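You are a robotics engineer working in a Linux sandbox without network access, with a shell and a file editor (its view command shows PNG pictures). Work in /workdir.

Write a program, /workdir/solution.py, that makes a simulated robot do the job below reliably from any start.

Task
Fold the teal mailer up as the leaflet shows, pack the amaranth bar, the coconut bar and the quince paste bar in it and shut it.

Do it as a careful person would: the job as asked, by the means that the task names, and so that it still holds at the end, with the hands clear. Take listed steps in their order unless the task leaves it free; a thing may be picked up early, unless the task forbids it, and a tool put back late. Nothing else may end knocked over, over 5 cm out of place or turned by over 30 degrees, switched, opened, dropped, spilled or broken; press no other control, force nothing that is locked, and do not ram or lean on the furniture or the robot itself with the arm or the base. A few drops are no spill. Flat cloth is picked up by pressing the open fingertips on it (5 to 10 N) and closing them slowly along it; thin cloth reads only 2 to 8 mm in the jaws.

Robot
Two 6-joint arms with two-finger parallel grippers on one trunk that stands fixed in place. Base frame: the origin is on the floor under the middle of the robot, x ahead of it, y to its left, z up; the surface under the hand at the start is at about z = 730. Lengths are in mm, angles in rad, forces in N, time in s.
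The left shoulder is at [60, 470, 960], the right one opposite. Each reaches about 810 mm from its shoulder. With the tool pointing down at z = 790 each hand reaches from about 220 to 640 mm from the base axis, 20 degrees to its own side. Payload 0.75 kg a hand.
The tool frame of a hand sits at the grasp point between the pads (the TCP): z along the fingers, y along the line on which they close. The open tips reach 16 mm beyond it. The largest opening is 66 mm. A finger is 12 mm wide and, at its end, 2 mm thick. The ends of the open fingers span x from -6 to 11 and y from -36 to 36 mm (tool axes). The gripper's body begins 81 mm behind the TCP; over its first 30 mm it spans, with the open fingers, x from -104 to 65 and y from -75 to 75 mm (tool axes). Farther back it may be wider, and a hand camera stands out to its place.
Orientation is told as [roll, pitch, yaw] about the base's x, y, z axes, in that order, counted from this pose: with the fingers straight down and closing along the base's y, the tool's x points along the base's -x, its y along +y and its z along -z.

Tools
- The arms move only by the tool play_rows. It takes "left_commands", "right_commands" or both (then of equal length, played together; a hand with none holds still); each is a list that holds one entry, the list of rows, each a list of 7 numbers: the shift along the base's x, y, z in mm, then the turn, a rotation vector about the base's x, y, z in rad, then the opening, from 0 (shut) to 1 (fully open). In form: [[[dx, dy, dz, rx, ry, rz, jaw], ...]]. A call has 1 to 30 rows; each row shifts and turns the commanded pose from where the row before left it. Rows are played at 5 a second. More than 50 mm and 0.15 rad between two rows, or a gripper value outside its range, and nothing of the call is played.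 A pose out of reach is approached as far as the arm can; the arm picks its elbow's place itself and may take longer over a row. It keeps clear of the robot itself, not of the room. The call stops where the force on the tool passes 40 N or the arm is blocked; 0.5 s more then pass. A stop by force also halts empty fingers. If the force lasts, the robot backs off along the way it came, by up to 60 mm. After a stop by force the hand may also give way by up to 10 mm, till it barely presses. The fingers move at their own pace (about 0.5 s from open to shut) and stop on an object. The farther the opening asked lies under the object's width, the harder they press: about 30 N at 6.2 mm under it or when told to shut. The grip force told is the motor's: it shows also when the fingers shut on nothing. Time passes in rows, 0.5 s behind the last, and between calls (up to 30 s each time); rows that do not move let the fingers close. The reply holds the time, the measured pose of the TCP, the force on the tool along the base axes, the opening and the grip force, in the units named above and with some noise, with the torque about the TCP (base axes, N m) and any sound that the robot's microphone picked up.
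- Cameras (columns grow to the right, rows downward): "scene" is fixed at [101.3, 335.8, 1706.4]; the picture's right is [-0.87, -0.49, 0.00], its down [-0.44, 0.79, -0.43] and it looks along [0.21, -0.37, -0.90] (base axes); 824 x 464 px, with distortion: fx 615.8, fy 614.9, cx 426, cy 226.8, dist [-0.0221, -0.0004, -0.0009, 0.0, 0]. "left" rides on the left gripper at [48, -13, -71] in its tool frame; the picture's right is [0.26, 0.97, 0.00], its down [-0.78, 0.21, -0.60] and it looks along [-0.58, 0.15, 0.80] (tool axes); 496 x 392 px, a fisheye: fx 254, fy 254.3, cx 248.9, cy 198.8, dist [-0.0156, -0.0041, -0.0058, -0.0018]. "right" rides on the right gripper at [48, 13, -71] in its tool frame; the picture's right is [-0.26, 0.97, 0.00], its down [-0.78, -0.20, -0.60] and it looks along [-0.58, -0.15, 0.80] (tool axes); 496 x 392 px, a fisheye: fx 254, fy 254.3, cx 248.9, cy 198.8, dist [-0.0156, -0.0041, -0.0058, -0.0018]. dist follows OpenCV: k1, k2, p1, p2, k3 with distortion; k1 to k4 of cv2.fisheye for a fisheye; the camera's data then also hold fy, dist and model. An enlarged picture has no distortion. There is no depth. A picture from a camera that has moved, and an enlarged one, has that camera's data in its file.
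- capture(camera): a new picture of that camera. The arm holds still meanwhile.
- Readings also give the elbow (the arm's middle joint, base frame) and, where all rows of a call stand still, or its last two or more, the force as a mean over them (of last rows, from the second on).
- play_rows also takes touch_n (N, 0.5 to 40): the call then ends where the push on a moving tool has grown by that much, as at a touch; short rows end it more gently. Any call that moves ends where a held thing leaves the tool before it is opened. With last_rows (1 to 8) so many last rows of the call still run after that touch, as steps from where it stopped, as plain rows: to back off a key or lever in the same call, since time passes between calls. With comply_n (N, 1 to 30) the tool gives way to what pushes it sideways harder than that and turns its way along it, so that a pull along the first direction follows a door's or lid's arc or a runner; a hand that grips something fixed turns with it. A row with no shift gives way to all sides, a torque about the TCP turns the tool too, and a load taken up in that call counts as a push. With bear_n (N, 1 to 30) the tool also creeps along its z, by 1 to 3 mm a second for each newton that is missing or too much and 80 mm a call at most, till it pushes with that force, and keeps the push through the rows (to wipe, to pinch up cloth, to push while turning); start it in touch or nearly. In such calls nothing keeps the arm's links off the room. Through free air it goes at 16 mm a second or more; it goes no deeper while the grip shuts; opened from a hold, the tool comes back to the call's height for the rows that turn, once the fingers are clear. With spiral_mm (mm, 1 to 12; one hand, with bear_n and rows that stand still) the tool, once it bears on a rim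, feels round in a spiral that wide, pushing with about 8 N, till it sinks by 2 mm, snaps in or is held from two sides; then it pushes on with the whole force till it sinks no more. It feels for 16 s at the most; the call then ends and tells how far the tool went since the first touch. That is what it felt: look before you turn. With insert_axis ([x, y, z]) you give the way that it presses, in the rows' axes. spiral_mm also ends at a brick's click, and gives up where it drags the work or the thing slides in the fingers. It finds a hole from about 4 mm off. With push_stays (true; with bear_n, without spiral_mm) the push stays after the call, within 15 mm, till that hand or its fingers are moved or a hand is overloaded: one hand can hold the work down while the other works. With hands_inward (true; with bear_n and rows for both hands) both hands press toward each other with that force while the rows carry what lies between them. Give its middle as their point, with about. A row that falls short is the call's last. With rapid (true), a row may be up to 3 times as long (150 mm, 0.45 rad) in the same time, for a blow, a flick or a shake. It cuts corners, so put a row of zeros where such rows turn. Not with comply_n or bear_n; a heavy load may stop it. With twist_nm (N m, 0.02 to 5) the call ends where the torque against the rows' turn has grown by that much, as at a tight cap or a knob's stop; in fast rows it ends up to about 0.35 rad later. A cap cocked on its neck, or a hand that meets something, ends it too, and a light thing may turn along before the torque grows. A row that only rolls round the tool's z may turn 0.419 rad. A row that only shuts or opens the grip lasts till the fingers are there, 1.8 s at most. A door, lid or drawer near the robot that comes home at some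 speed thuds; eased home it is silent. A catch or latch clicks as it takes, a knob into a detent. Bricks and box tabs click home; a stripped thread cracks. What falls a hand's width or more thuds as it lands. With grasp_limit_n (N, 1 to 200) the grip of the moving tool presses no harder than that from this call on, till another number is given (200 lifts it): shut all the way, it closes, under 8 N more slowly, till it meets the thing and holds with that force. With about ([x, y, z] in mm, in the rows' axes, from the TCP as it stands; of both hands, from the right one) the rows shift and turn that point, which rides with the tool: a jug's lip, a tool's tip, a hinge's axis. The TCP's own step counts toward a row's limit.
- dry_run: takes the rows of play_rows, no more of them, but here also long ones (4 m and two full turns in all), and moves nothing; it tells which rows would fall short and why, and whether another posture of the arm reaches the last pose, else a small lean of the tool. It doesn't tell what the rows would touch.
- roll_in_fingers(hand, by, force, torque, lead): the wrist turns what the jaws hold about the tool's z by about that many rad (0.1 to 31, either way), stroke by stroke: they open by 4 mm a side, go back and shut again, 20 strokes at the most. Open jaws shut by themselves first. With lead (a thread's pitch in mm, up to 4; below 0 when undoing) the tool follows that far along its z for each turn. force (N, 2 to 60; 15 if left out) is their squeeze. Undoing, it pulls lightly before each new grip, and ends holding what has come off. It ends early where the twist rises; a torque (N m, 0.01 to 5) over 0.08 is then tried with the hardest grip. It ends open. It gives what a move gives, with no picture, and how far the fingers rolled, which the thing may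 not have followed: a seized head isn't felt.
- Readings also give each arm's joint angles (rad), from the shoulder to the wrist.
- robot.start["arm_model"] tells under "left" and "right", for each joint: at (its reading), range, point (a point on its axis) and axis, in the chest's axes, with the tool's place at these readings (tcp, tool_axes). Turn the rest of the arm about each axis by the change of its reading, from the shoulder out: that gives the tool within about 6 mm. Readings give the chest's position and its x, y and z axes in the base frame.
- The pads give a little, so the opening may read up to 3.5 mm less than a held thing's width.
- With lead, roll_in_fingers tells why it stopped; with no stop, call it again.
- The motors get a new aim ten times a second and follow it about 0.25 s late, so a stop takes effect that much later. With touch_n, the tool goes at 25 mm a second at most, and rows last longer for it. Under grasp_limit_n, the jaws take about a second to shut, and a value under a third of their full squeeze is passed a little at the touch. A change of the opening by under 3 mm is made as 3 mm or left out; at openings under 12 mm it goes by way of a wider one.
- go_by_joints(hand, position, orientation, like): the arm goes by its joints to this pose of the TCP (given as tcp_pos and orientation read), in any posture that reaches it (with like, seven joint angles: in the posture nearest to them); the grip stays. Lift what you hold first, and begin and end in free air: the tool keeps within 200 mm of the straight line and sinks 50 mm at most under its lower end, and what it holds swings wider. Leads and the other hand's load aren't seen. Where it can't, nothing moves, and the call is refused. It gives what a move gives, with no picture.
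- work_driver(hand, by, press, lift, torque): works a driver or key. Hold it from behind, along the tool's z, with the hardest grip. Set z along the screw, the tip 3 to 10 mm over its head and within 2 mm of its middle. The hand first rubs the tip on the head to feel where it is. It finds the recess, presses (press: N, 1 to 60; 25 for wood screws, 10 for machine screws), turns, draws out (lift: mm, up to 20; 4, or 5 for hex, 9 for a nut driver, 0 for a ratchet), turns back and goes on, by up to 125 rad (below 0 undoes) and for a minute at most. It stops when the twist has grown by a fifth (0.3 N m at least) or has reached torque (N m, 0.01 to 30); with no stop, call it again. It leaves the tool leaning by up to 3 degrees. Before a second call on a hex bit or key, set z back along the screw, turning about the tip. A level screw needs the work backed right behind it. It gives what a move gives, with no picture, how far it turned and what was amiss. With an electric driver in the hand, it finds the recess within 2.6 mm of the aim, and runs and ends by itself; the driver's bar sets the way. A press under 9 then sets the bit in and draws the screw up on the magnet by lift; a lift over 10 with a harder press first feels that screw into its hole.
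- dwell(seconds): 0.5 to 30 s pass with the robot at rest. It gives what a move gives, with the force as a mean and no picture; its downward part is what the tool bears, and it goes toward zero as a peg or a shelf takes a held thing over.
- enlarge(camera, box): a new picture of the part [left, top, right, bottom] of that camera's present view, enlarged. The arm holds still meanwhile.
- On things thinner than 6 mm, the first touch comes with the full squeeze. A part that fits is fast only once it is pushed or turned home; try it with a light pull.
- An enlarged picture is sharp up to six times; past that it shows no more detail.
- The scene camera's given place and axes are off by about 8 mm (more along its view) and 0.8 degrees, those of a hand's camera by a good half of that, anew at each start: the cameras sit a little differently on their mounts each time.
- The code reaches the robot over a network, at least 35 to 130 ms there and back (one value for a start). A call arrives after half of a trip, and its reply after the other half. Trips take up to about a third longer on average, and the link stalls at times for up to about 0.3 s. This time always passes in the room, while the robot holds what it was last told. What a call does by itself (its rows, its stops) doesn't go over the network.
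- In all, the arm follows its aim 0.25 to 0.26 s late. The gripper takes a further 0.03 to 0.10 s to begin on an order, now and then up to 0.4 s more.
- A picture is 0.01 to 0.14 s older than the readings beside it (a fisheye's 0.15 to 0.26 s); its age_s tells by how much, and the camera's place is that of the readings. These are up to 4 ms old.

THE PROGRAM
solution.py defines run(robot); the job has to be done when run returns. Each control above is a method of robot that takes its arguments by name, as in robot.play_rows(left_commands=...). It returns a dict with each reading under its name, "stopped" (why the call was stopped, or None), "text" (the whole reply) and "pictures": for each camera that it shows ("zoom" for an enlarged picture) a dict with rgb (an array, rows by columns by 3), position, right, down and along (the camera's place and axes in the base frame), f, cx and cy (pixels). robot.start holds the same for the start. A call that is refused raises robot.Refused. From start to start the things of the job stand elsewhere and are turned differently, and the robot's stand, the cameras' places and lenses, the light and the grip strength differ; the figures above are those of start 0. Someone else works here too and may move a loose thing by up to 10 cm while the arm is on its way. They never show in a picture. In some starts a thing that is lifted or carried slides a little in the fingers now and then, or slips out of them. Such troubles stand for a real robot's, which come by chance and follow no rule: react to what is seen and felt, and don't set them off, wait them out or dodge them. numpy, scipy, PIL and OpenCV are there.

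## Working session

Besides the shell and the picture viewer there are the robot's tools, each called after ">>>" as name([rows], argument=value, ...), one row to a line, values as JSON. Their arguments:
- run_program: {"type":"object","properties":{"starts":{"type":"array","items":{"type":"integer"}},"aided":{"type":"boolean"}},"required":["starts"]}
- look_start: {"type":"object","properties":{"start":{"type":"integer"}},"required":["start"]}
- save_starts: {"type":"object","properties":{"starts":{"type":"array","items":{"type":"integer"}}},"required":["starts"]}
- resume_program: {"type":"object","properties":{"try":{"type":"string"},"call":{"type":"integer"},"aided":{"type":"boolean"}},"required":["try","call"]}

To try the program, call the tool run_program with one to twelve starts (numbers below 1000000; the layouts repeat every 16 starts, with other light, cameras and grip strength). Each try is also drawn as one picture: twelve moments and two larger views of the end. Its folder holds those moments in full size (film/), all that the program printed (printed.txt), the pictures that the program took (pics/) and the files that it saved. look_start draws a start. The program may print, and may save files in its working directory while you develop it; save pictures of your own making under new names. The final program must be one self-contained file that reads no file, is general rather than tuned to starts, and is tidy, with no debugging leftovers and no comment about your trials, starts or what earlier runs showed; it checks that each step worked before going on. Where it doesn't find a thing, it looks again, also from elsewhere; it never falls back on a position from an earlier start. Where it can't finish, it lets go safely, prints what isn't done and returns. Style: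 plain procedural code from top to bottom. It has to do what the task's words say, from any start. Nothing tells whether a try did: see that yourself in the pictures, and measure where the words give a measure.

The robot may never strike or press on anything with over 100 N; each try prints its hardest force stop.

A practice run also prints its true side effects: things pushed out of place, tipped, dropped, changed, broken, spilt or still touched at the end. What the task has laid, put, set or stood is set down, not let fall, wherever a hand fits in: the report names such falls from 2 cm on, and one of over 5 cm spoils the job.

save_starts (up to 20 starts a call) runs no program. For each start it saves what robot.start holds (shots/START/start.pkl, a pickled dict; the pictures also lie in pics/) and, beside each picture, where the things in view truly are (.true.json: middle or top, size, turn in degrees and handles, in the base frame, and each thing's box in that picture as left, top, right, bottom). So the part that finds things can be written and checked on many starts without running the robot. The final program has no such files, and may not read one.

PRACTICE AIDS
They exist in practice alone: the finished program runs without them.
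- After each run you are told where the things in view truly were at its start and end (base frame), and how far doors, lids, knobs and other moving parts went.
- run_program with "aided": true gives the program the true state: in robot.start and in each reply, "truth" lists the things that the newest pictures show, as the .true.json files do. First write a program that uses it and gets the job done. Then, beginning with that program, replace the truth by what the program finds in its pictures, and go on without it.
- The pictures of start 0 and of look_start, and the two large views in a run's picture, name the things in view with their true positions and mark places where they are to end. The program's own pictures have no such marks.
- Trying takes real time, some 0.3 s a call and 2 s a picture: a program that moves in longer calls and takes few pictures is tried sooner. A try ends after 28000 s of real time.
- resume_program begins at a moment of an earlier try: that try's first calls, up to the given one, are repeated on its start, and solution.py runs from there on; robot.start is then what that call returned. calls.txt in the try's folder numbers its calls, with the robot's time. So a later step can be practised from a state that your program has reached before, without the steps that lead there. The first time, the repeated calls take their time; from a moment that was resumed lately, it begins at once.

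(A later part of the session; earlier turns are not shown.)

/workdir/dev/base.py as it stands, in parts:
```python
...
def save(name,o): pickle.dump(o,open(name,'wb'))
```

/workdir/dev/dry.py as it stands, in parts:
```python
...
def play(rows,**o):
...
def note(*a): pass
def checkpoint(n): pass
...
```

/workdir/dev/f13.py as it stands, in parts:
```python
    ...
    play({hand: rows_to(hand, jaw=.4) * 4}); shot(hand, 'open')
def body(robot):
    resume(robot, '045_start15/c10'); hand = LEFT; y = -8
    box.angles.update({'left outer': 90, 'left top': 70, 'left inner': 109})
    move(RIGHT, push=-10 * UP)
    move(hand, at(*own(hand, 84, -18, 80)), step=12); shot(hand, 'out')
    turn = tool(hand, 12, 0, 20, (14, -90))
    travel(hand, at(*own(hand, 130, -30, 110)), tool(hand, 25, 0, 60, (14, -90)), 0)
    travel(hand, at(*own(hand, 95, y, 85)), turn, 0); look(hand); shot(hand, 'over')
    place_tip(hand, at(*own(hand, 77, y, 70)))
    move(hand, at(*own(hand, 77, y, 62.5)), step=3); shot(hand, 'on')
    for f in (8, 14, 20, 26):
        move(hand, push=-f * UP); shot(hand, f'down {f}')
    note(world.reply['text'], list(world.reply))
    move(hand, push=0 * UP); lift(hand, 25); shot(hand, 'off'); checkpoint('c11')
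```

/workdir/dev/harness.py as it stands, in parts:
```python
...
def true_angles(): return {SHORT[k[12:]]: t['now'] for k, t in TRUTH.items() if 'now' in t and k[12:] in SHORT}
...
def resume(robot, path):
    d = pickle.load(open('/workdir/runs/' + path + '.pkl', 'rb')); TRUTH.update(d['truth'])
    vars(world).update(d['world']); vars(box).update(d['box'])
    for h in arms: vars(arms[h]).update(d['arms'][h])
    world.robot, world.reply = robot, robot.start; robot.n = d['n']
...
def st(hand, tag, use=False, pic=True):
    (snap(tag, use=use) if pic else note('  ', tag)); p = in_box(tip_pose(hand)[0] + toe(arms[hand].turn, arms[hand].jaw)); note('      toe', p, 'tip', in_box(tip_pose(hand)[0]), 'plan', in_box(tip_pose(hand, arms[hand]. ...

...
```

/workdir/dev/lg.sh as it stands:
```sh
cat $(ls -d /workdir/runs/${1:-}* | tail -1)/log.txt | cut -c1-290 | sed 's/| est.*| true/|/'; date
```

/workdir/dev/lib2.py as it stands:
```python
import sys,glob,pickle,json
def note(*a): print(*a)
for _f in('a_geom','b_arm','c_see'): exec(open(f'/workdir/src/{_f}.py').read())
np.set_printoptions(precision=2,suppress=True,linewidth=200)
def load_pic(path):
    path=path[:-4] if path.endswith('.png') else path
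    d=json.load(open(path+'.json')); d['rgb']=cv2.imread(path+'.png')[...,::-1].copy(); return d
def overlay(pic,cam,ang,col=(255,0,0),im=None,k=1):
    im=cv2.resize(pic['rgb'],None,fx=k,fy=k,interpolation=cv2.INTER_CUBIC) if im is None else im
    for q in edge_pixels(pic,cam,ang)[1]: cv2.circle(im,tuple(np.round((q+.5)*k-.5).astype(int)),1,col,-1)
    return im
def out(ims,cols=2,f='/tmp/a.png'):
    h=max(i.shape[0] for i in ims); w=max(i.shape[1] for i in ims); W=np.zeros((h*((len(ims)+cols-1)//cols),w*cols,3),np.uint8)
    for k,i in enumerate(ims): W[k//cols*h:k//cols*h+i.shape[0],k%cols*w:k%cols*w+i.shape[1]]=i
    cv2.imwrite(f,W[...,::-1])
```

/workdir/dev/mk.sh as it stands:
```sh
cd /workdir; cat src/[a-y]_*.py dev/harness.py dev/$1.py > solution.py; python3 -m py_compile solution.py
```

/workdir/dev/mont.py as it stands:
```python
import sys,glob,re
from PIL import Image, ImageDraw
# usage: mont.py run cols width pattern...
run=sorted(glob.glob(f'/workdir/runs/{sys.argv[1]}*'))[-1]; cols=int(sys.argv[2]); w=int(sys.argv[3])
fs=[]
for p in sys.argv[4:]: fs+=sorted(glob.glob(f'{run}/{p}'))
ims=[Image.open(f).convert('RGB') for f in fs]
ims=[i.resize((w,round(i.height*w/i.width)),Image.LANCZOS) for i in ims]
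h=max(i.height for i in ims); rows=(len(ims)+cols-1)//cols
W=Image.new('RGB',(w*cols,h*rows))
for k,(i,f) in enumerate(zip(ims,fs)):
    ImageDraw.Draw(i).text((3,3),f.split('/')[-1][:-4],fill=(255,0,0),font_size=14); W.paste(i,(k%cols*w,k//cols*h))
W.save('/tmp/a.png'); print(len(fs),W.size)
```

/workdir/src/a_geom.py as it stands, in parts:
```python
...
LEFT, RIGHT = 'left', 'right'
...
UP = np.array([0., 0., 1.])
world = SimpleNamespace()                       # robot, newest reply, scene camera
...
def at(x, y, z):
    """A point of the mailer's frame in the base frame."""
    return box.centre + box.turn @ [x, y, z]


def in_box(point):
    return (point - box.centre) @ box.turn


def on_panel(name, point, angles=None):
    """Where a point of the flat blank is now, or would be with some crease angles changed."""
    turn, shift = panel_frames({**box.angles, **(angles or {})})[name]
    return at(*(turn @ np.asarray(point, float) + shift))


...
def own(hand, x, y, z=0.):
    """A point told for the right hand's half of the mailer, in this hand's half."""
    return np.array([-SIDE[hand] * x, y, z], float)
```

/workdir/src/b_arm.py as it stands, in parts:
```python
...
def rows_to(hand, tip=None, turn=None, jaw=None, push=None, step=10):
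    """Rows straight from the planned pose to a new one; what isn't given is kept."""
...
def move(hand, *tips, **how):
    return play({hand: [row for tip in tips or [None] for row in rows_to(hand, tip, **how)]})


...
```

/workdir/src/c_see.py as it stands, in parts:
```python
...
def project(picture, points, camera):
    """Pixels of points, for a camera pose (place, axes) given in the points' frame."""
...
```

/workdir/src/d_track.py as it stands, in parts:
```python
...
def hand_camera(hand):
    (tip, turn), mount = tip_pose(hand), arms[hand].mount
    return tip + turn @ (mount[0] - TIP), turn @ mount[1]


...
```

View /tmp/a.png

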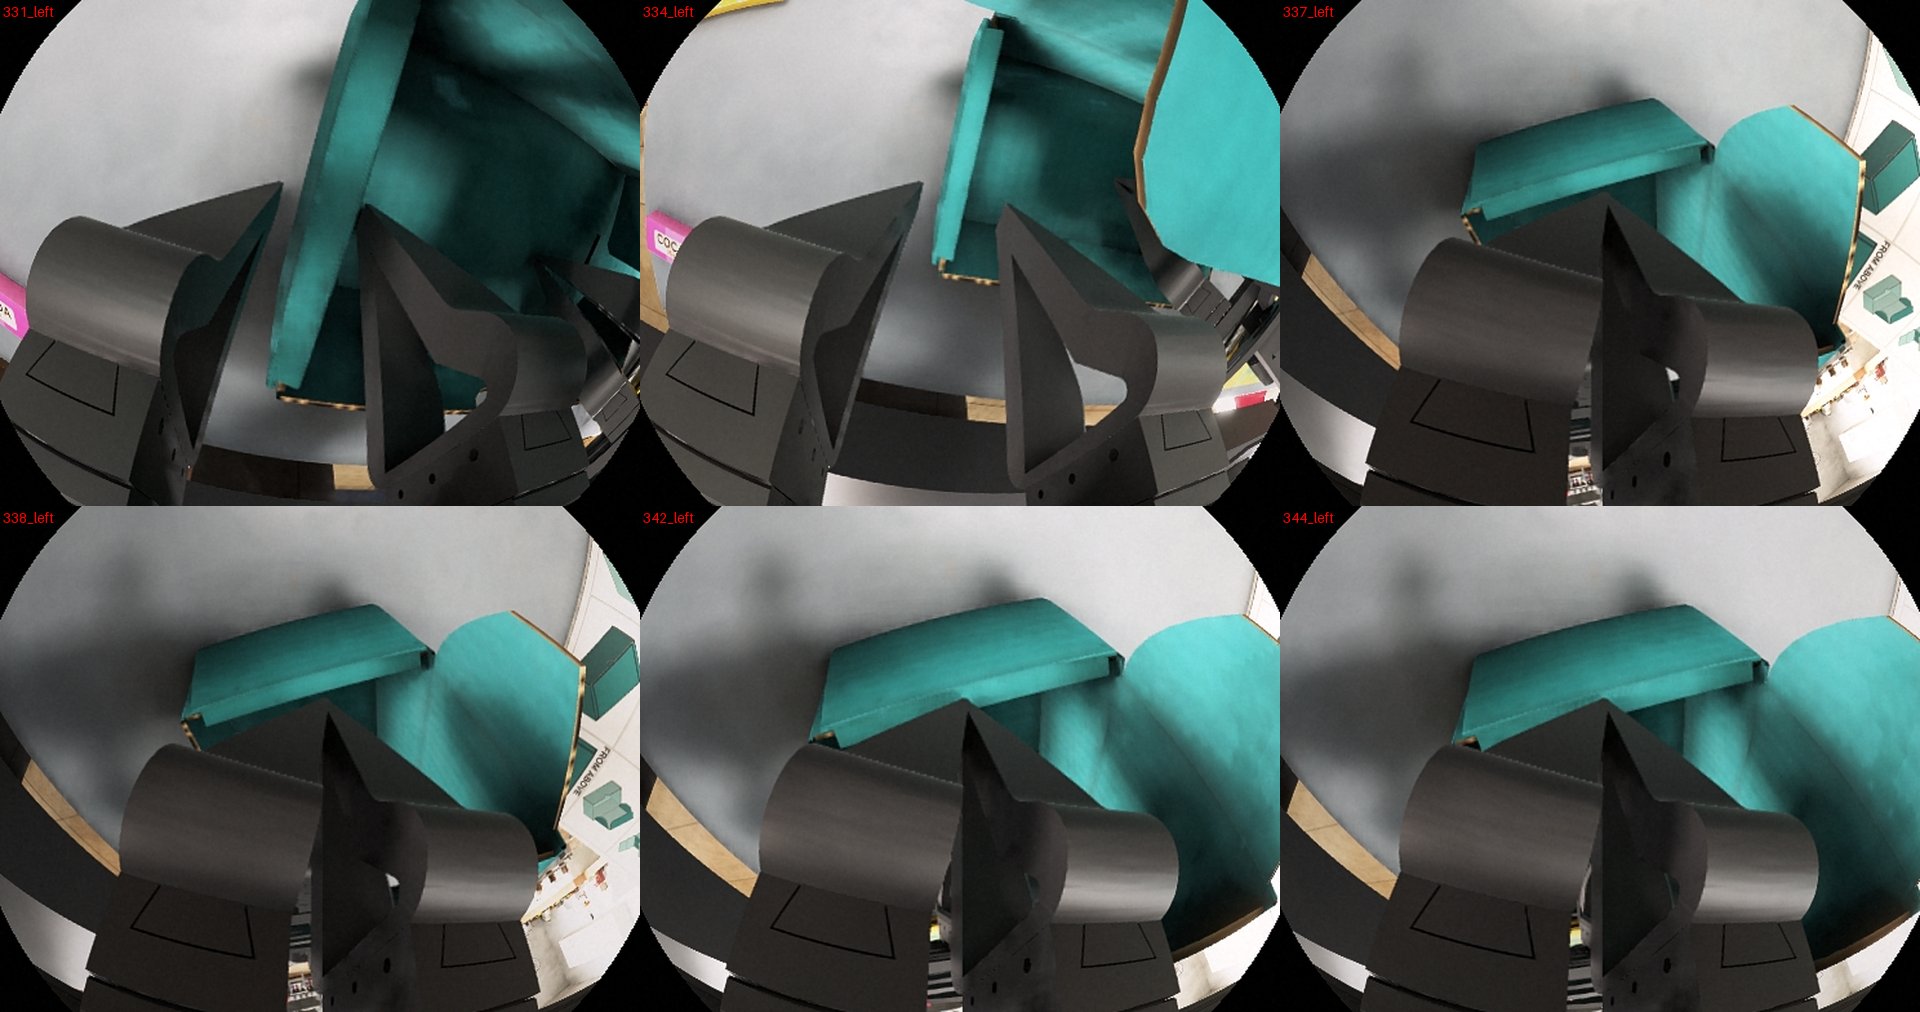

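```bash
cd /workdir; ls runs/022_start15/pics | head -40 | tr '\n' ' '; cat shots/15/pics/000_scene.true.json 2>/dev/null | head -c 1500; python3 - <<'EOF'
import pickle
R=pickle.load(open('/workdir/runs/046_start15/rec.pkl','rb'))
for k,v in R[-1]['truth'].items():
    if 'mailer' in k and ('left' in k or 'inside' in k or k=='teal mailer'): print(k,v)
EOF
```

```text
000_left.json 000_left.png 000_right.json 000_right.png 000_scene.json 000_scene.png 003_scene.json 003_scene.png 004_zoom.json 004_zoom.png 006_left.json 006_left.png 009_left.json 009_left.png 011_left.json 011_left.png 015_right.json 015_right.png 018_right.json 018_right.png 020_right.json 020_right.png 030_scene.json 030_scene.png 031_zoom.json 031_zoom.png 039_scene.json 039_scene.png 040_zoom.json 040_zoom.png 048_right.json 048_right.png 055_zoom.json 055_zoom.png 057_zoom.json 057_zoom.png 059_zoom.json 059_zoom.png {"time_s": 0.0, "things": [{"name": "teal mailer", "centre": [295.0, -44.0, 731.0], "size": [166.0, 103.0, 3.0], "yaw": -120.0, "tilt": 0, "foot_top_z": [730.0, 733.0], "box": [418, 209, 507, 280]}, {"name": "amaranth bar", "centre": [446.0, 205.0, 738.0], "size": [90.0, 36.0, 16.0], "yaw": -85.0, "tilt": 0, "foot_top_z": [730.0, 746.0], "box": [315, 301, 326, 309]}, {"name": "teal mailer inside", "top": [299.0, -46.0, 733.0], "size": [122.0, 76.0], "yaw": -120.0}, {"name": "coconut bar", "centre": [249.0, 225.0, 738.0], "size": [90.0, 32.0, 16.0], "yaw": -98.0, "tilt": 0, "foot_top_z": [730.0, 746.0], "box": [378, 335, 421, 378]}, {"name": "quince paste bar", "centre": [563.0, 185.0, 738.0], "size": [80.0, 36.0, 16.0], "yaw": 134.0, "tilt": 0, "foot_top_z": [730.0, 746.0], "box": [288, 233, 307, 269]}, {"name": "teal mailer front wall", "centre": [225.0, -5.0, 731.0], "moves": "turns",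 "axis": [0.5, 0.87, 0.0], "pivot": [251.0, -19.0, 731.0], "now": 0.0, "shut_open": [90.0, 0.0], "box": [437, 252, 512, 305]}, {"name": "teal mailer back wall", "centre": [366.0, -85.0, 731.0], "moves": "turns", "axis": [-0.5, -0.87, 0.0], "pivot": [340.0, -70.0, 731.0], "now": -0.0, "shut_open": [90.0, 0.0], "box": [408, 192, 487, 236]}, {"name": "teal mailer left outer wall", "centre": [351.0, 54.0, 731.0], "moves": "turns", "axis": [0.87, -0.5, 0.0], "pivot": [337.0, 28.0, 731.0], "now": -0.0, "shut_open": [90.0, 0.0], "box": [392, 237, 435, 291]}, {"name": "teal mailer left inner wall", "ceteal mailer {'name': 'teal mailer', 'centre': [373.0, -47.0, 731.0], 'size': [166.0, 103.0, 3.0], 'yaw': -85.0, 'tilt': 0, 'foot_top_z': [730.0, 733.0]}
teal mailer inside {'name': 'teal mailer inside', 'top': [377.0, -47.0, 733.0], 'size': [122.0, 76.0], 'yaw': -85.0}
teal mailer left front ear {'name': 'teal mailer left front ear', 'centre': [334.0, 30.0, 762.0], 'handles': [[351.0, 31.0, 760.0]], 'moves': 'turns', 'axis': [0.12, 0.01, -0.99], 'pivot': [312.0, 28.0, 762.0], 'now': 89.4, 'shut_open': [90.0, 0.0]}
teal mailer left inner wall {'name': 'teal mailer left inner wall', 'centre': [367.0, 28.0, 764.0], 'handles': [[367.0, 26.0, 743.0]], 'moves': 'turns', 'axis': [1.0, 0.08, 0.0], 'pivot': [367.0, 30.0, 793.0], 'now': 106.4, 'shut_open': [90.0, 0.0]}
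teal mailer left outer wall {'name': 'teal mailer left outer wall', 'centre': [366.0, 36.0, 761.0], 'moves': 'turns', 'axis': [1.0, 0.08, 0.0], 'pivot': [366.0, 36.0, 731.0], 'now': 89.6, 'shut_open': [90.0, 0.0]}
teal mailer left wall top {'name': 'teal mailer left wall top', 'centre': [367.0, 33.0, 792.0], 'moves': 'turns', 'axis': [1.0, 0.08, 0.0], 'pivot': [366.0, 36.0, 791.0], 'now': 70.3, 'shut_open': [90.0, 0.0]}
teal mailer left back ear {'name': 'teal mailer left back ear', 'centre': [399.0, 35.0, 762.0], 'handles': [[381.0, 34.0, 760.0]], 'moves': 'turns', 'axis': [0.1, 0.01, 0.99], 'pivot': [421.0, 37.0, 762.0], 'now': 89.4, 'shut_open': [90.0, 0.0]}
teal mailer left lid wing {'name': 'teal mailer left lid wing', 'centre': [422.0, 50.0, 840.0], 'handles': [[420.0, 71.0, 850.0]], 'moves': 'turns', 'axis': [-0.02, 0.0, 1.0], 'pivot': [424.0, 29.0, 838.0], 'now': 0.1, 'shut_open': [90.0, 0.0]}
```

```bash
cd /workdir; python3 - <<'EOF'
from PIL import Image
import glob
a=Image.open('runs/022_start15/pics/004_zoom.png'); b=Image.open('runs/022_start15/pics/009_left.png'); c=Image.open('runs/022_start15/pics/011_left.png')
W=Image.new('RGB',(1900,1000)); W.paste(a.resize((1030,580)),(0,0)); W.paste(b.resize((870,688),Image.LANCZOS),(1030,0)); W.paste(c,(0,590))
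W.save('/tmp/a.png')
EOF
```

```text
(no output)
```

View /tmp/a.png

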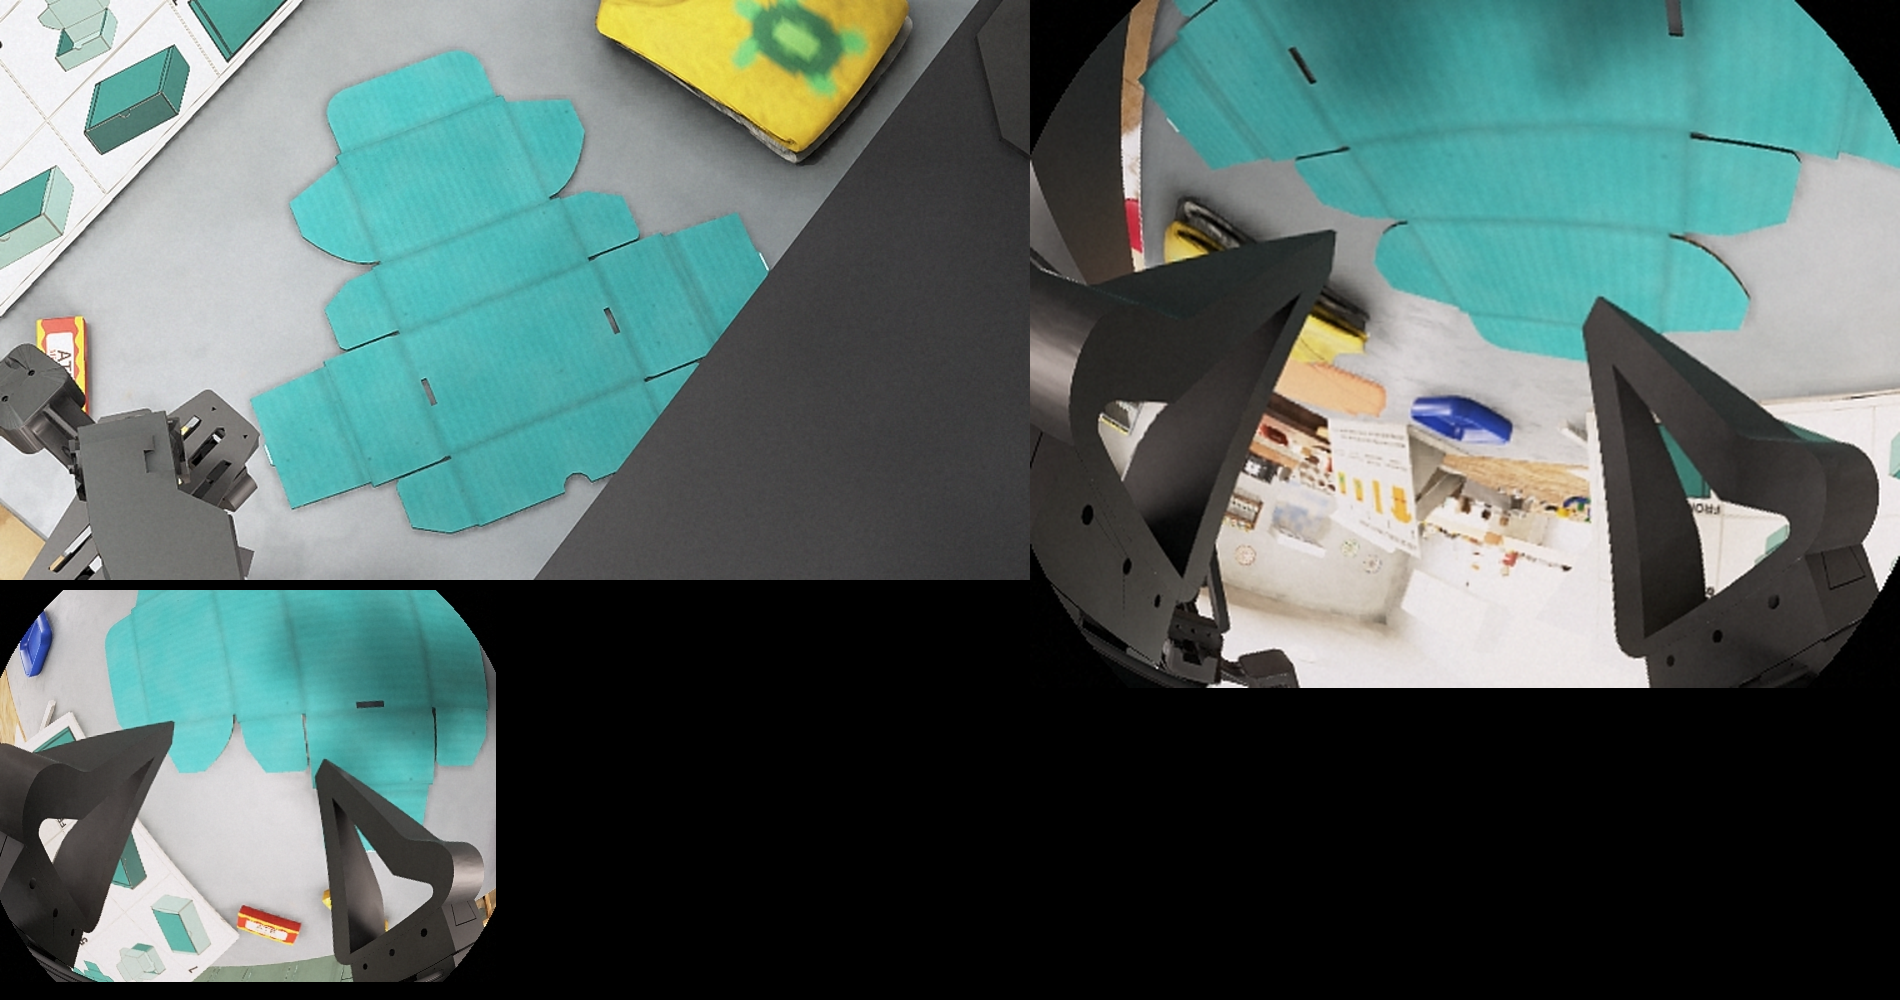

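```bash
cd /workdir; python3 - <<'EOF'
s=open('dev/f13.py').read()
a=s.index('def body')
s=s[:a]+'''def peek(hand, p, tag):
    if 'fish' not in vars(world): world.fish = world.robot.capture(camera=hand)['pictures'][hand]
    u, v = project(world.fish, p, hand_camera(hand))[0]
    time.sleep(.2)
    world.robot.enlarge(camera=hand, box=[float(u - 55), float(v - 44), float(u + 55), float(v + 44)])
    a = true_angles(); A = {k: a[k] for k in (hand + ' outer', hand + ' top', hand + ' inner')}
    note(tag, list(A.values()), 'tab', np.round(in_box(on_panel(hand + ' inner', own(hand, 209.2, 0), A)), 2).tolist(), 'grip', world.reply.get(hand + '_gripper_force')); st(hand, '', pic=False)
def body(robot):
    resume(robot, '044_start15/c9'); hand = LEFT; y = -16; P = at(*own(hand, 72, 0, 3))
    move(RIGHT, push=-15 * UP)
    play({hand: rows_to(hand, jaw=.45, push=0 * UP) + rows_to(hand) * 2})
    move(hand, at(*own(hand, 71, y - 8, 16)), step=4); peek(hand, P, 'low')
    play({hand: rows_to(hand, at(*own(hand, 76, y - 8, 16)), jaw=.25, step=2)}); peek(hand, P, 'half')
    play({hand: rows_to(hand, at(*own(hand, 79, y - 8, 15)), jaw=0, step=2) + rows_to(hand) * 6}, grasp_limit_n=5); peek(hand, P, 'pinch 5')
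    for g in (7, 10, 14, 20, 30):
        play({hand: rows_to(hand, push=-g * .7 * UP) + rows_to(hand) * 6}, grasp_limit_n=g); peek(hand, P, f'pinch {g}')
    move(hand, push=-28 * UP); peek(hand, P, 'down 28')
    move(hand, push=0 * UP)
    play({hand: rows_to(hand, jaw=.4) * 4}); peek(hand, P, 'open'); checkpoint('c10')
'''
open('dev/f13.py','w').write(s)
EOF
sh dev/mk.sh f13
```

```text
(no output)
```

>>> resume_program(try="044_start15", call=262, aided=true)

```text
start 15: the program ran to its end; ended at 558 s after 24 calls; force stops 0; side effects: gift box front is still touched; gift box right dust is still touched; picture: runs/047_start15/film.png
truly, at the start (base frame, mm): teal mailer middle [295.0, -44.0, 731.0], turned -120.0 degrees; amaranth bar middle [446.0, 205.0, 738.0], turned -85.0 degrees; teal mailer inside top [299.0, -46.0, 733.0], turned -120.0 degrees; coconut bar middle [249.0, 225.0, 738.0], turned -98.0 degrees; quince paste bar middle [563.0, 185.0, 738.0], turned 134.0 degrees; teal mailer front wall middle [225.0, -5.0, 731.0], turned to 0.0 degrees (shut 90.0, open 0.0); teal mailer back wall middle [366.0, -85.0, 731.0], turned to -0.0 degrees (shut 90.0, open 0.0); teal mailer left outer wall middle [351.0, 54.0, 731.0], turned to -0.0 degrees (shut 90.0, open 0.0); teal mailer left inner wall middle [383.0, 110.0, 731.0], turned to -0.0 degrees (shut 90.0, open 0.0); teal mailer left front ear middle [277.0, 84.0, 731.0], turned to -0.0 degrees (shut 90.0, open 0.0); teal mailer right outer wall middle [239.0, -143.0, 731.0], turned to -0.0 degrees (shut 90.0, open 0.0); teal mailer left back ear middle [415.0, 5.0, 731.0], turned to 0.0 degrees (shut 90.0, open 0.0); teal mailer right front ear middle [175.0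, -94.0, 731.0], turned to -0.0 degrees (shut 90.0, open 0.0); teal mailer left wall top middle [368.0, 82.0, 731.0], turned to -0.0 degrees (shut 90.0, open 0.0); teal mailer right back ear middle [314.0, -173.0, 731.0], turned to 0.0 degrees (shut 90.0, open 0.0); teal mailer right wall top middle [223.0, -171.0, 731.0], turned to -0.0 degrees (shut 90.0, open 0.0)
truly, at the end (base frame, mm): teal mailer middle [367.0, -45.0, 731.0], turned -89.0 degrees; amaranth bar middle [446.0, 205.0, 738.0], turned -85.0 degrees; teal mailer inside top [371.0, -45.0, 733.0], turned -89.0 degrees; coconut bar middle [249.0, 225.0, 738.0], turned -98.0 degrees; quince paste bar middle [563.0, 185.0, 738.0], turned 134.0 degrees; teal mailer left front ear middle [335.0, 34.0, 761.0], turned to 89.4 degrees (shut 90.0, open 0.0); teal mailer left inner wall middle [365.0, 31.0, 763.0], turned to 97.9 degrees (shut 90.0, open 0.0); teal mailer left outer wall middle [365.0, 38.0, 761.0], turned to 89.6 degrees (shut 90.0, open 0.0); teal mailer left wall top middle [365.0, 35.0, 791.0], turned to 81.3 degrees (shut 90.0, open 0.0); teal mailer right front ear middle [339.0, -131.0, 761.0], turned to 78.2 degrees (shut 90.0, open 0.0); teal mailer left back ear middle [395.0, 36.0, 761.0], turned to 89.4 degrees (shut 90.0, open 0.0); teal mailer front wall middle [314.0, -47.0, 761.0], turned to 87.5 degrees (shut 90.0, open 0.0); teal mailer right back ear middle [400.0, -125.0, 761.0], turned to 87.4 degrees (shut 90.0, open 0.0); teal mailer right outer wall middle [370.0, -158.0, 732.0], turned to 0.7 degrees (shut 90.0, open 0.0); teal mailer back wall middle [420.0, -44.0, 761.0], turned to 87.4 degrees (shut 90.0, open 0.0); teal mailer left lid wing middle [415.0, 49.0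, 840.0], turned to 0.1 degrees (shut 90.0, open 0.0)
truly, parts that move: teal mailer front wall turns from 90 (shut) to 0 (open) degrees: 0 at the start, 0 to 87.5 on the way, 87.5 at the end; teal mailer back wall turns from 90 (shut) to 0 (open) degrees: -0 at the start, -0 to 87.4 on the way, 87.4 at the end; teal mailer left outer wall turns from 90 (shut) to 0 (open) degrees: -0 at the start, -0 to 90.4 on the way, 89.6 at the end; teal mailer left inner wall turns from 90 (shut) to 0 (open) degrees: -0 at the start, -0 to 101.6 on the way, 97.9 at the end; teal mailer left front ear turns from 90 (shut) to 0 (open) degrees: -0 at the start, -0 to 91.2 on the way, 89.4 at the end; teal mailer right outer wall turns from 90 (shut) to 0 (open) degrees: -0 at the start, -0 to 1.1 on the way, 0.7 at the end; teal mailer left back ear turns from 90 (shut) to 0 (open) degrees: 0 at the start, 0 to 90 on the way, 89.4 at the end; teal mailer right front ear turns from 90 (shut) to 0 (open) degrees: -0 at the start, -0 to 78.2 on the way, 78.2 at the end
```

```bash
cd /workdir; sh dev/lg.sh | grep -v '^ *$'; python3 dev/mont.py 047 5 390 'pics/*zoom.png'; python3 -c "
from PIL import Image; import numpy as np
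a=np.array(Image.open('/tmp/a.png'))/255.; Image.fromarray((a**.5*255).astype('uint8')).save('/tmp/a.png')"
```

```text
low [89.5, 87.8, 69.1] tab [-53.0, 0.0, 4.44] grip 1.7
      toe [-73.1 -22.9  17.3] tip [-73.1 -18.2  18.1] plan [-71. -24.  16.] F [-9.1 -2.3  3.6] w 27.8
half [89.0, 79.1, 89.7] tab [-65.0, -0.0, 1.85] grip 7.2
      toe [-76.8 -27.1  16.4] tip [-76.8 -22.5  17.2] plan [-76. -24.  16.] F [ 7.6  3.7 -3.2] w 18.1
pinch 5 [89.0, 77.8, 91.7] tab [-65.75, 0.0, 1.85] grip 5.7
      toe [-78.7 -27.8  16.4] tip [-78.7 -23.2  17.2] plan [-79. -24.  15.] F [ 6.5  4.3 -0.2] w 17.4
pinch 7 [89.0, 77.5, 92.2] tab [-65.96, -0.0, 1.84] grip 4.9
      toe [-79.  -28.   15.7] tip [-79.  -23.4  16.6] plan [-79. -24.  15.] F [1.9 1.4 8.4] w 17.4
pinch 10 [89.1, 76.7, 93.6] tab [-66.6, 0.0, 1.78] grip 8.8
      toe [-80.  -28.4  15.3] tip [-80.  -23.8  16.1] plan [-79. -24.  15.] F [ 3.   1.2 10.1] w 16.6
pinch 14 [89.6, 79.1, 101.3] tab [-77.04, 0.0, 0.43] grip 12.7
      toe [-84.1 -29.7  10. ] tip [-84.1 -25.1  10.8] plan [-79. -24.  15.] F [ 6.6  3.5 11.7] w 8.9
  TEXT 278 heard: click
pinch 20 [89.8, 81.2, 99.2] tab [-77.0, -0.0, 0.16] grip 17.9
      toe [-84.2 -29.7   9.7] tip [-84.2 -25.1  10.5] plan [-79. -24.  15.] F [ 5.7  4.4 15. ] w 8.5
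pinch 30 [90.0, 81.4, 99.1] tab [-77.1, 0.0, 0.12] grip 30.1
      toe [-84.2 -29.8   9.4] tip [-84.2 -25.2  10.3] plan [-79. -24.  15.] F [ 9.5  6.8 22.7] w 8.1
down 28 [90.0, 81.9, 98.6] tab [-77.09, -0.0, 0.06] grip 29.7
      toe [-84.3 -29.7   9.4] tip [-84.3 -25.1  10.2] plan [-79. -24.  15.] F [12.5  8.5 30.3] w 8.1
open [89.6, 81.3, 97.9] tab [-75.74, -0.0, 0.19] grip 0.0
      toe [-78.2 -24.6  16.7] tip [-78.2 -20.   17.5] plan [-79. -24.  15.] F [-0.4  0.  -2.7] w 26.3
CHECKPOINT c10 after call 286 clock 557.5
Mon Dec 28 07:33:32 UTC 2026
10 (1950, 780)
```

View /tmp/a.png

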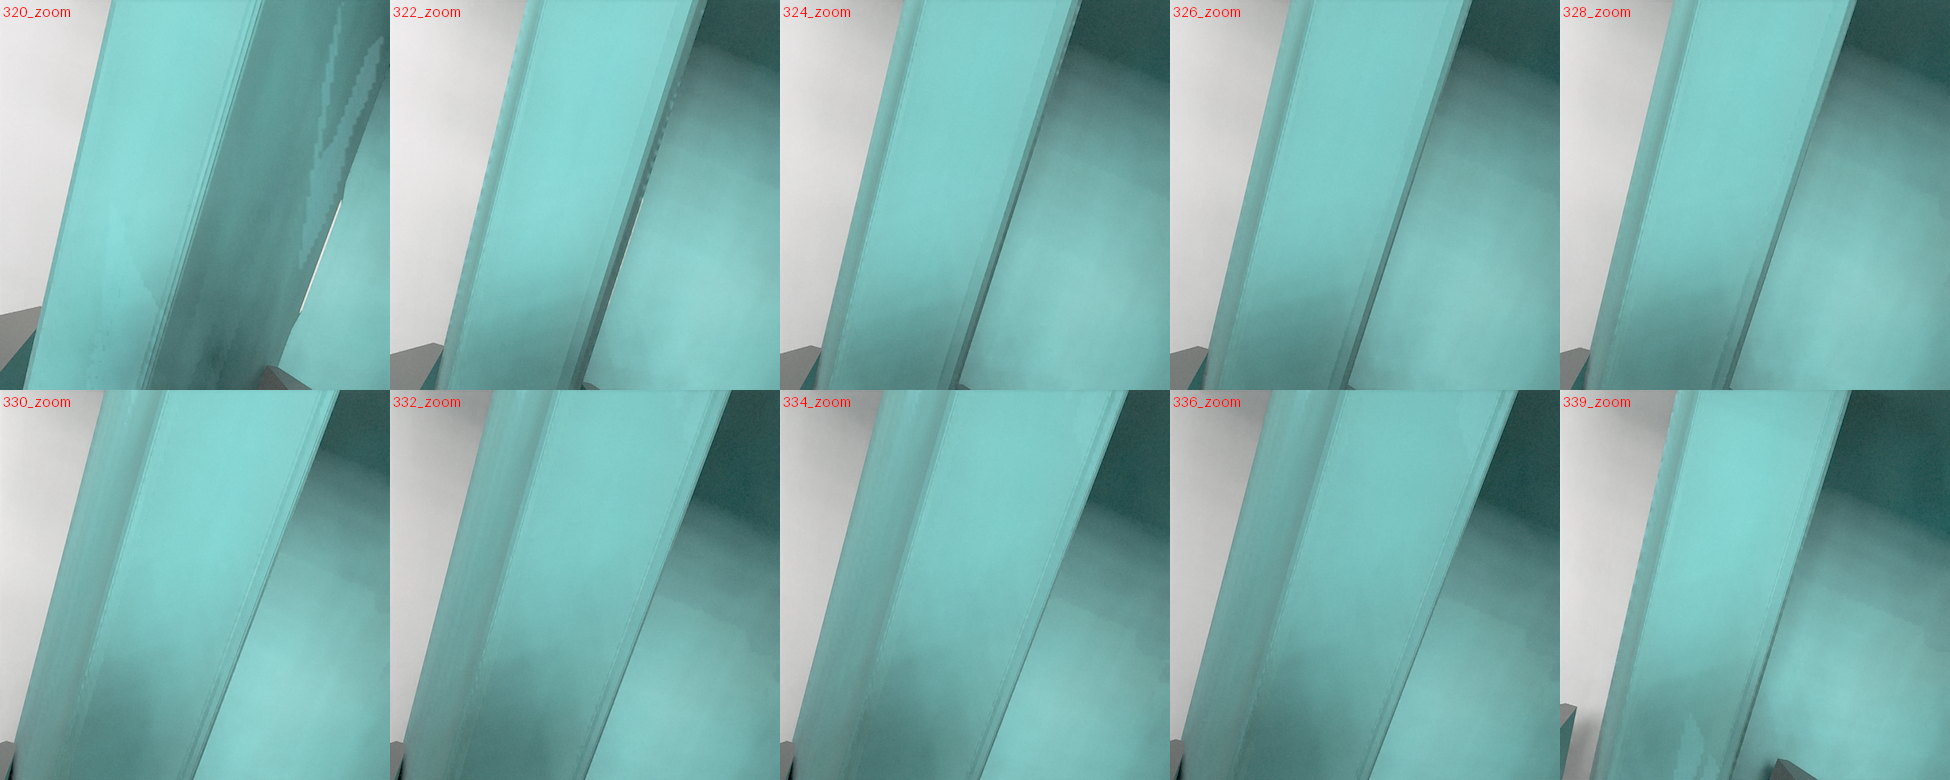

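```bash
cd /workdir; cat dev/pl2.py dev/opt.py dev/p9.py; sed -n '/def boxes/,/def _pp/p;/def hand_pts/,/def tcp/p' dev/pl.py
```

```text
exec(open('/workdir/dev/lib2.py').read()); exec(open('/workdir/src/f_fold.py').read())
import itertools
np.set_printoptions(precision=0,suppress=True,linewidth=200)
box.centre=np.zeros(3); box.turn=np.eye(3); box.angles={}
_s=open('/workdir/dev/pl.py').read()
exec(_s[_s.index('def boxes'):_s.index('def _pp')]); exec(_s[_s.index('def hand_pts'):_s.index('def tcp')])
def _pp():
    o={}
    for n,p in PANELS.items():
        poly=p.outline; lo,hi=poly.min(0),poly.max(0); g=np.array(np.meshgrid(np.arange(lo[0]+2,hi[0],8),np.arange(lo[1]+2,hi[1],8))).reshape(2,-1).T; g=g[inside(poly,g)]
        e=[a+(b-a)*t for a,b in zip(poly,np.roll(poly,-1,0)) for t in np.arange(0,1,4/np.linalg.norm(b-a))]
        g=np.vstack([g,e]); o[n]=np.column_stack([g,0*g[:,0]])
    return o
PP=_pp(); NAMES=list(PP)
def cloud(ang):
    T=panel_frames(ang); return np.vstack([PP[n]@T[n][0].T+T[n][1] for n in NAMES]),np.concatenate([[i]*len(PP[n]) for i,n in enumerate(NAMES)])
def T(lean,toward,spin,l2=0,t2=0): return tool(RIGHT,lean,toward,spin,(l2,t2))
def S(p,ang,jaw=0,tg=(),usetoe=True): return (np.array(p,float),cloud(ang),jaw,tg,usetoe)
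MC=about_z(-np.pi/2)
def tcp(p,R,jaw,usetoe=True): return np.array(p,float)-(toe(R,jaw) if usetoe else 0)-R@TIP
def assess(h,steps,Rs,c=(380,-60),other=None):
    o=dict(body=(99,''),fing=(99,''),floor=999,plat=999,q5=9,q2=0,q6=0,q4=0,hand=99,deep=0,ymin=999,ymax=-999); c=np.array([*c,731.])
    if not isinstance(Rs,list): Rs=[Rs]*len(steps)
    for k,((tip,(P,L),jaw,tg,ut),R) in enumerate(zip(steps,Rs)):
        w=jaw*66; p=tcp(tip,R,jaw,ut); q=(P-p)@R; near=np.abs(q).max(1)<200; q=q[near]; l=L[near]
        d=body_d(h,q)-1.5
        if d.size and d.min()<o['body'][0]: i,j=np.unravel_index(d.argmin(),d.shape); o['body']=(round(d.min()),f'{BN[j]}/{NAMES[l[i]]}@{k}')
        d=np.minimum(fing_d(q,w,1),fing_d(q,w,-1))-1.5; t=np.isin(l,[NAMES.index(n) for n in tg])
        if (~t).any() and d[~t].min()<o['fing'][0]: o['fing']=(round(d[~t].min()),f'{NAMES[l[~t][d[~t].argmin()]]}@{k}')
        if t.any(): o['deep']=min(o['deep'],round(d[t].min()))
        H=hand_pts(h,w)@R.T+p; o['floor']=min(o['floor'],round(H[:-48,2].min())); W=H@MC.T+c
        low=W[W[:,2]<780]
        if len(low): o['ymin']=min(o['ymin'],round(low[:,1].min())); o['ymax']=max(o['ymax'],round(low[:,1].max()))
        o['plat']=min(o['plat'],round(np.maximum(W[:,0]-182,W[:,2]-836).min()))
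        if other is not None:
            h2,t2,R2,j2=other; q=(H-tcp(t2,R2,j2))@R2; o['hand']=min(o['hand'],round(min(body_d(h2,q).min(),fing_d(q,j2*66,1).min(),fing_d(q,j2*66,-1).min())))
        qq=inverse(h,MC@p+c,MC@R)
        if qq is None or qq[2]<.4: o['q2']=2
        else: o['q2']=max(o['q2'],round(qq[1],2)); o['q5']=min(o['q5'],round(qq[4],2),round(2.4-qq[4],2)); o['q6']=max(o['q6'],round(abs(qq[5]),1)); o['q4']=max(o['q4'],round(abs(qq[3]),1))
    return o
def score(o,low=15,fing=1.5,deep=99): return min(o['body'][0],o['fing'][0]*fing+8,o['floor']-low+10,o['plat'],(1.22-o['q2'])*200,(o['q5']-.25)*100,(2.9-o['q6'])*50,(2.8-o['q4'])*50,o['hand']-10,(o['deep']+deep)*5+10)
def search(h,steps,*grids,top=5,low=15,fing=1.5,deep=99,**kw):
    out=[]
    for g in itertools.product(*grids):
        o=assess(h,steps,T(*g),**kw); out.append((round(score(o,low,fing,deep)),g,o))
    out.sort(key=lambda v:-v[0])
    for s,a,o in out[:top]: show(a,o,s)
def show(a,o,s=''): print(s,a,' '.join(f'{k}={v[0]}({v[1]})' if isinstance(v,tuple) else f'{k}={v}' for k,v in o.items()))
SP=range(-180,180,30)
exec(open('/workdir/dev/pl2.py').read())
from scipy.optimize import differential_evolution
def fine(o,low=15,ylim=-285):
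    return min(o['body'][0],o['fing'][0]*1.5+8,o['floor']-low+10,o['plat']-10,(1.22-o['q2'])*200,(o['q5']-.25)*100,(2.9-o['q6'])*50,(2.8-o['q4'])*50,o['hand']-10,(o['ymin']-ylim)*.5+10)
def optimise(f,bounds,n=25,seed=0,pop=10,**kw):
    r=differential_evolution(lambda x:-fine(f(x),**kw),bounds,maxiter=n,popsize=pop,seed=seed,tol=0,polish=False)
    show(np.round(r.x,1),f(r.x),round(-r.fun)); return r.x
exec(open('/workdir/dev/opt.py').read())
base={'tuck':104,'front':84,'back':84,'lid':8}
C=(375,-50)
b2={**base,'right back ear':90,'right front ear':90,'left back ear':88,'left front ear':88}
st=[S((0,0,0),b2,0,('floor',))]
P=[(LEFT,(-80,-18,25),T(0,0,90,10,-90),.15),(LEFT,(-28,-18,90),T(14,180,90,10,-90),.6),(LEFT,(-62,-18,55),T(5,180,90,10,-90),.8)]
def fh(x):
    s=[(np.array([x[3],x[4],1.5]),)+st[0][1:]]
    O=[assess(RIGHT,s,T(*x[:3]),c=C,other=p) for p in P]; o=O[0]; o['hand']=min(k['hand'] for k in O); o['h']=[k['hand'] for k in O]; return o
for sp in ((-230,-130),(40,140),(-130,40)): optimise(fh,[(5,45),(-100,30),sp,(0,55),(-30,20)],n=16,pop=8)
def boxes(h):
    s=-SIDE[h]
    return np.array([[-21,21,-75,75,-98,-73],[-40,30,-22,22,-135,-85],[-114,-62,-24,24,-137,-94],[-65,-38,-15,15,-134,-110],[42,64,13*s-13,13*s+13,-92,-70],[20,45,7*s-8,7*s+8,-90,-82],[-32,32,-32,32,-200,-135],[-45,45,-45,45,-255,-200]],float)
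BN=['rail','motor','housing','bracket','cube','stalk','wrist','wrist2']
def body_d(h,q):
    B=boxes(h); d=np.maximum(B[None,:,0::2]-q[:,None],q[:,None]-B[None,:,1::2])
    return np.linalg.norm(np.maximum(d,0),axis=2)+np.minimum(d.max(2),0)
def fing_d(q,w,s):
    a=17.3-q[:,2]; ac=np.clip(a,0,90); y=q[:,1]*s-w/2
    dx=np.maximum((np.maximum(-1.55-.339*ac,-26)-q[:,0])*.95,(q[:,0]-np.minimum(8.5+.209*ac+np.clip(ac-52,0,10),30))*.98)
    dy=np.maximum(np.minimum(.088*ac,6)-y,(y-np.minimum(1+.408*ac,27))*.93); dz=np.maximum(-a,a-90)
    d=np.column_stack([dx,dy,dz]); return np.linalg.norm(np.maximum(d,0),axis=1)+np.minimum(d.max(1),0)
def _pp():
def hand_pts(h,w):
    P=[np.array(np.meshgrid(*[np.linspace(b[2*i],b[2*i+1],max(2,int((b[2*i+1]-b[2*i])/14)+1)) for i in range(3)])).reshape(3,-1).T for b in boxes(h)]
    for s in(1,-1):
        for a in(0,15,30,45,60,75): P.append([[x,s*(w/2+y),17.3-a] for x in(max(-1.55-.339*a,-26),min(8.5+.209*a+np.clip(a-52,0,10),30)) for y in(0,min(1+.408*a,27))])
    return np.vstack(P)
def tcp(tip,R,w=0,f=0): return np.array(tip,float)-R@(TIP+[0,f*w/2,0])
```

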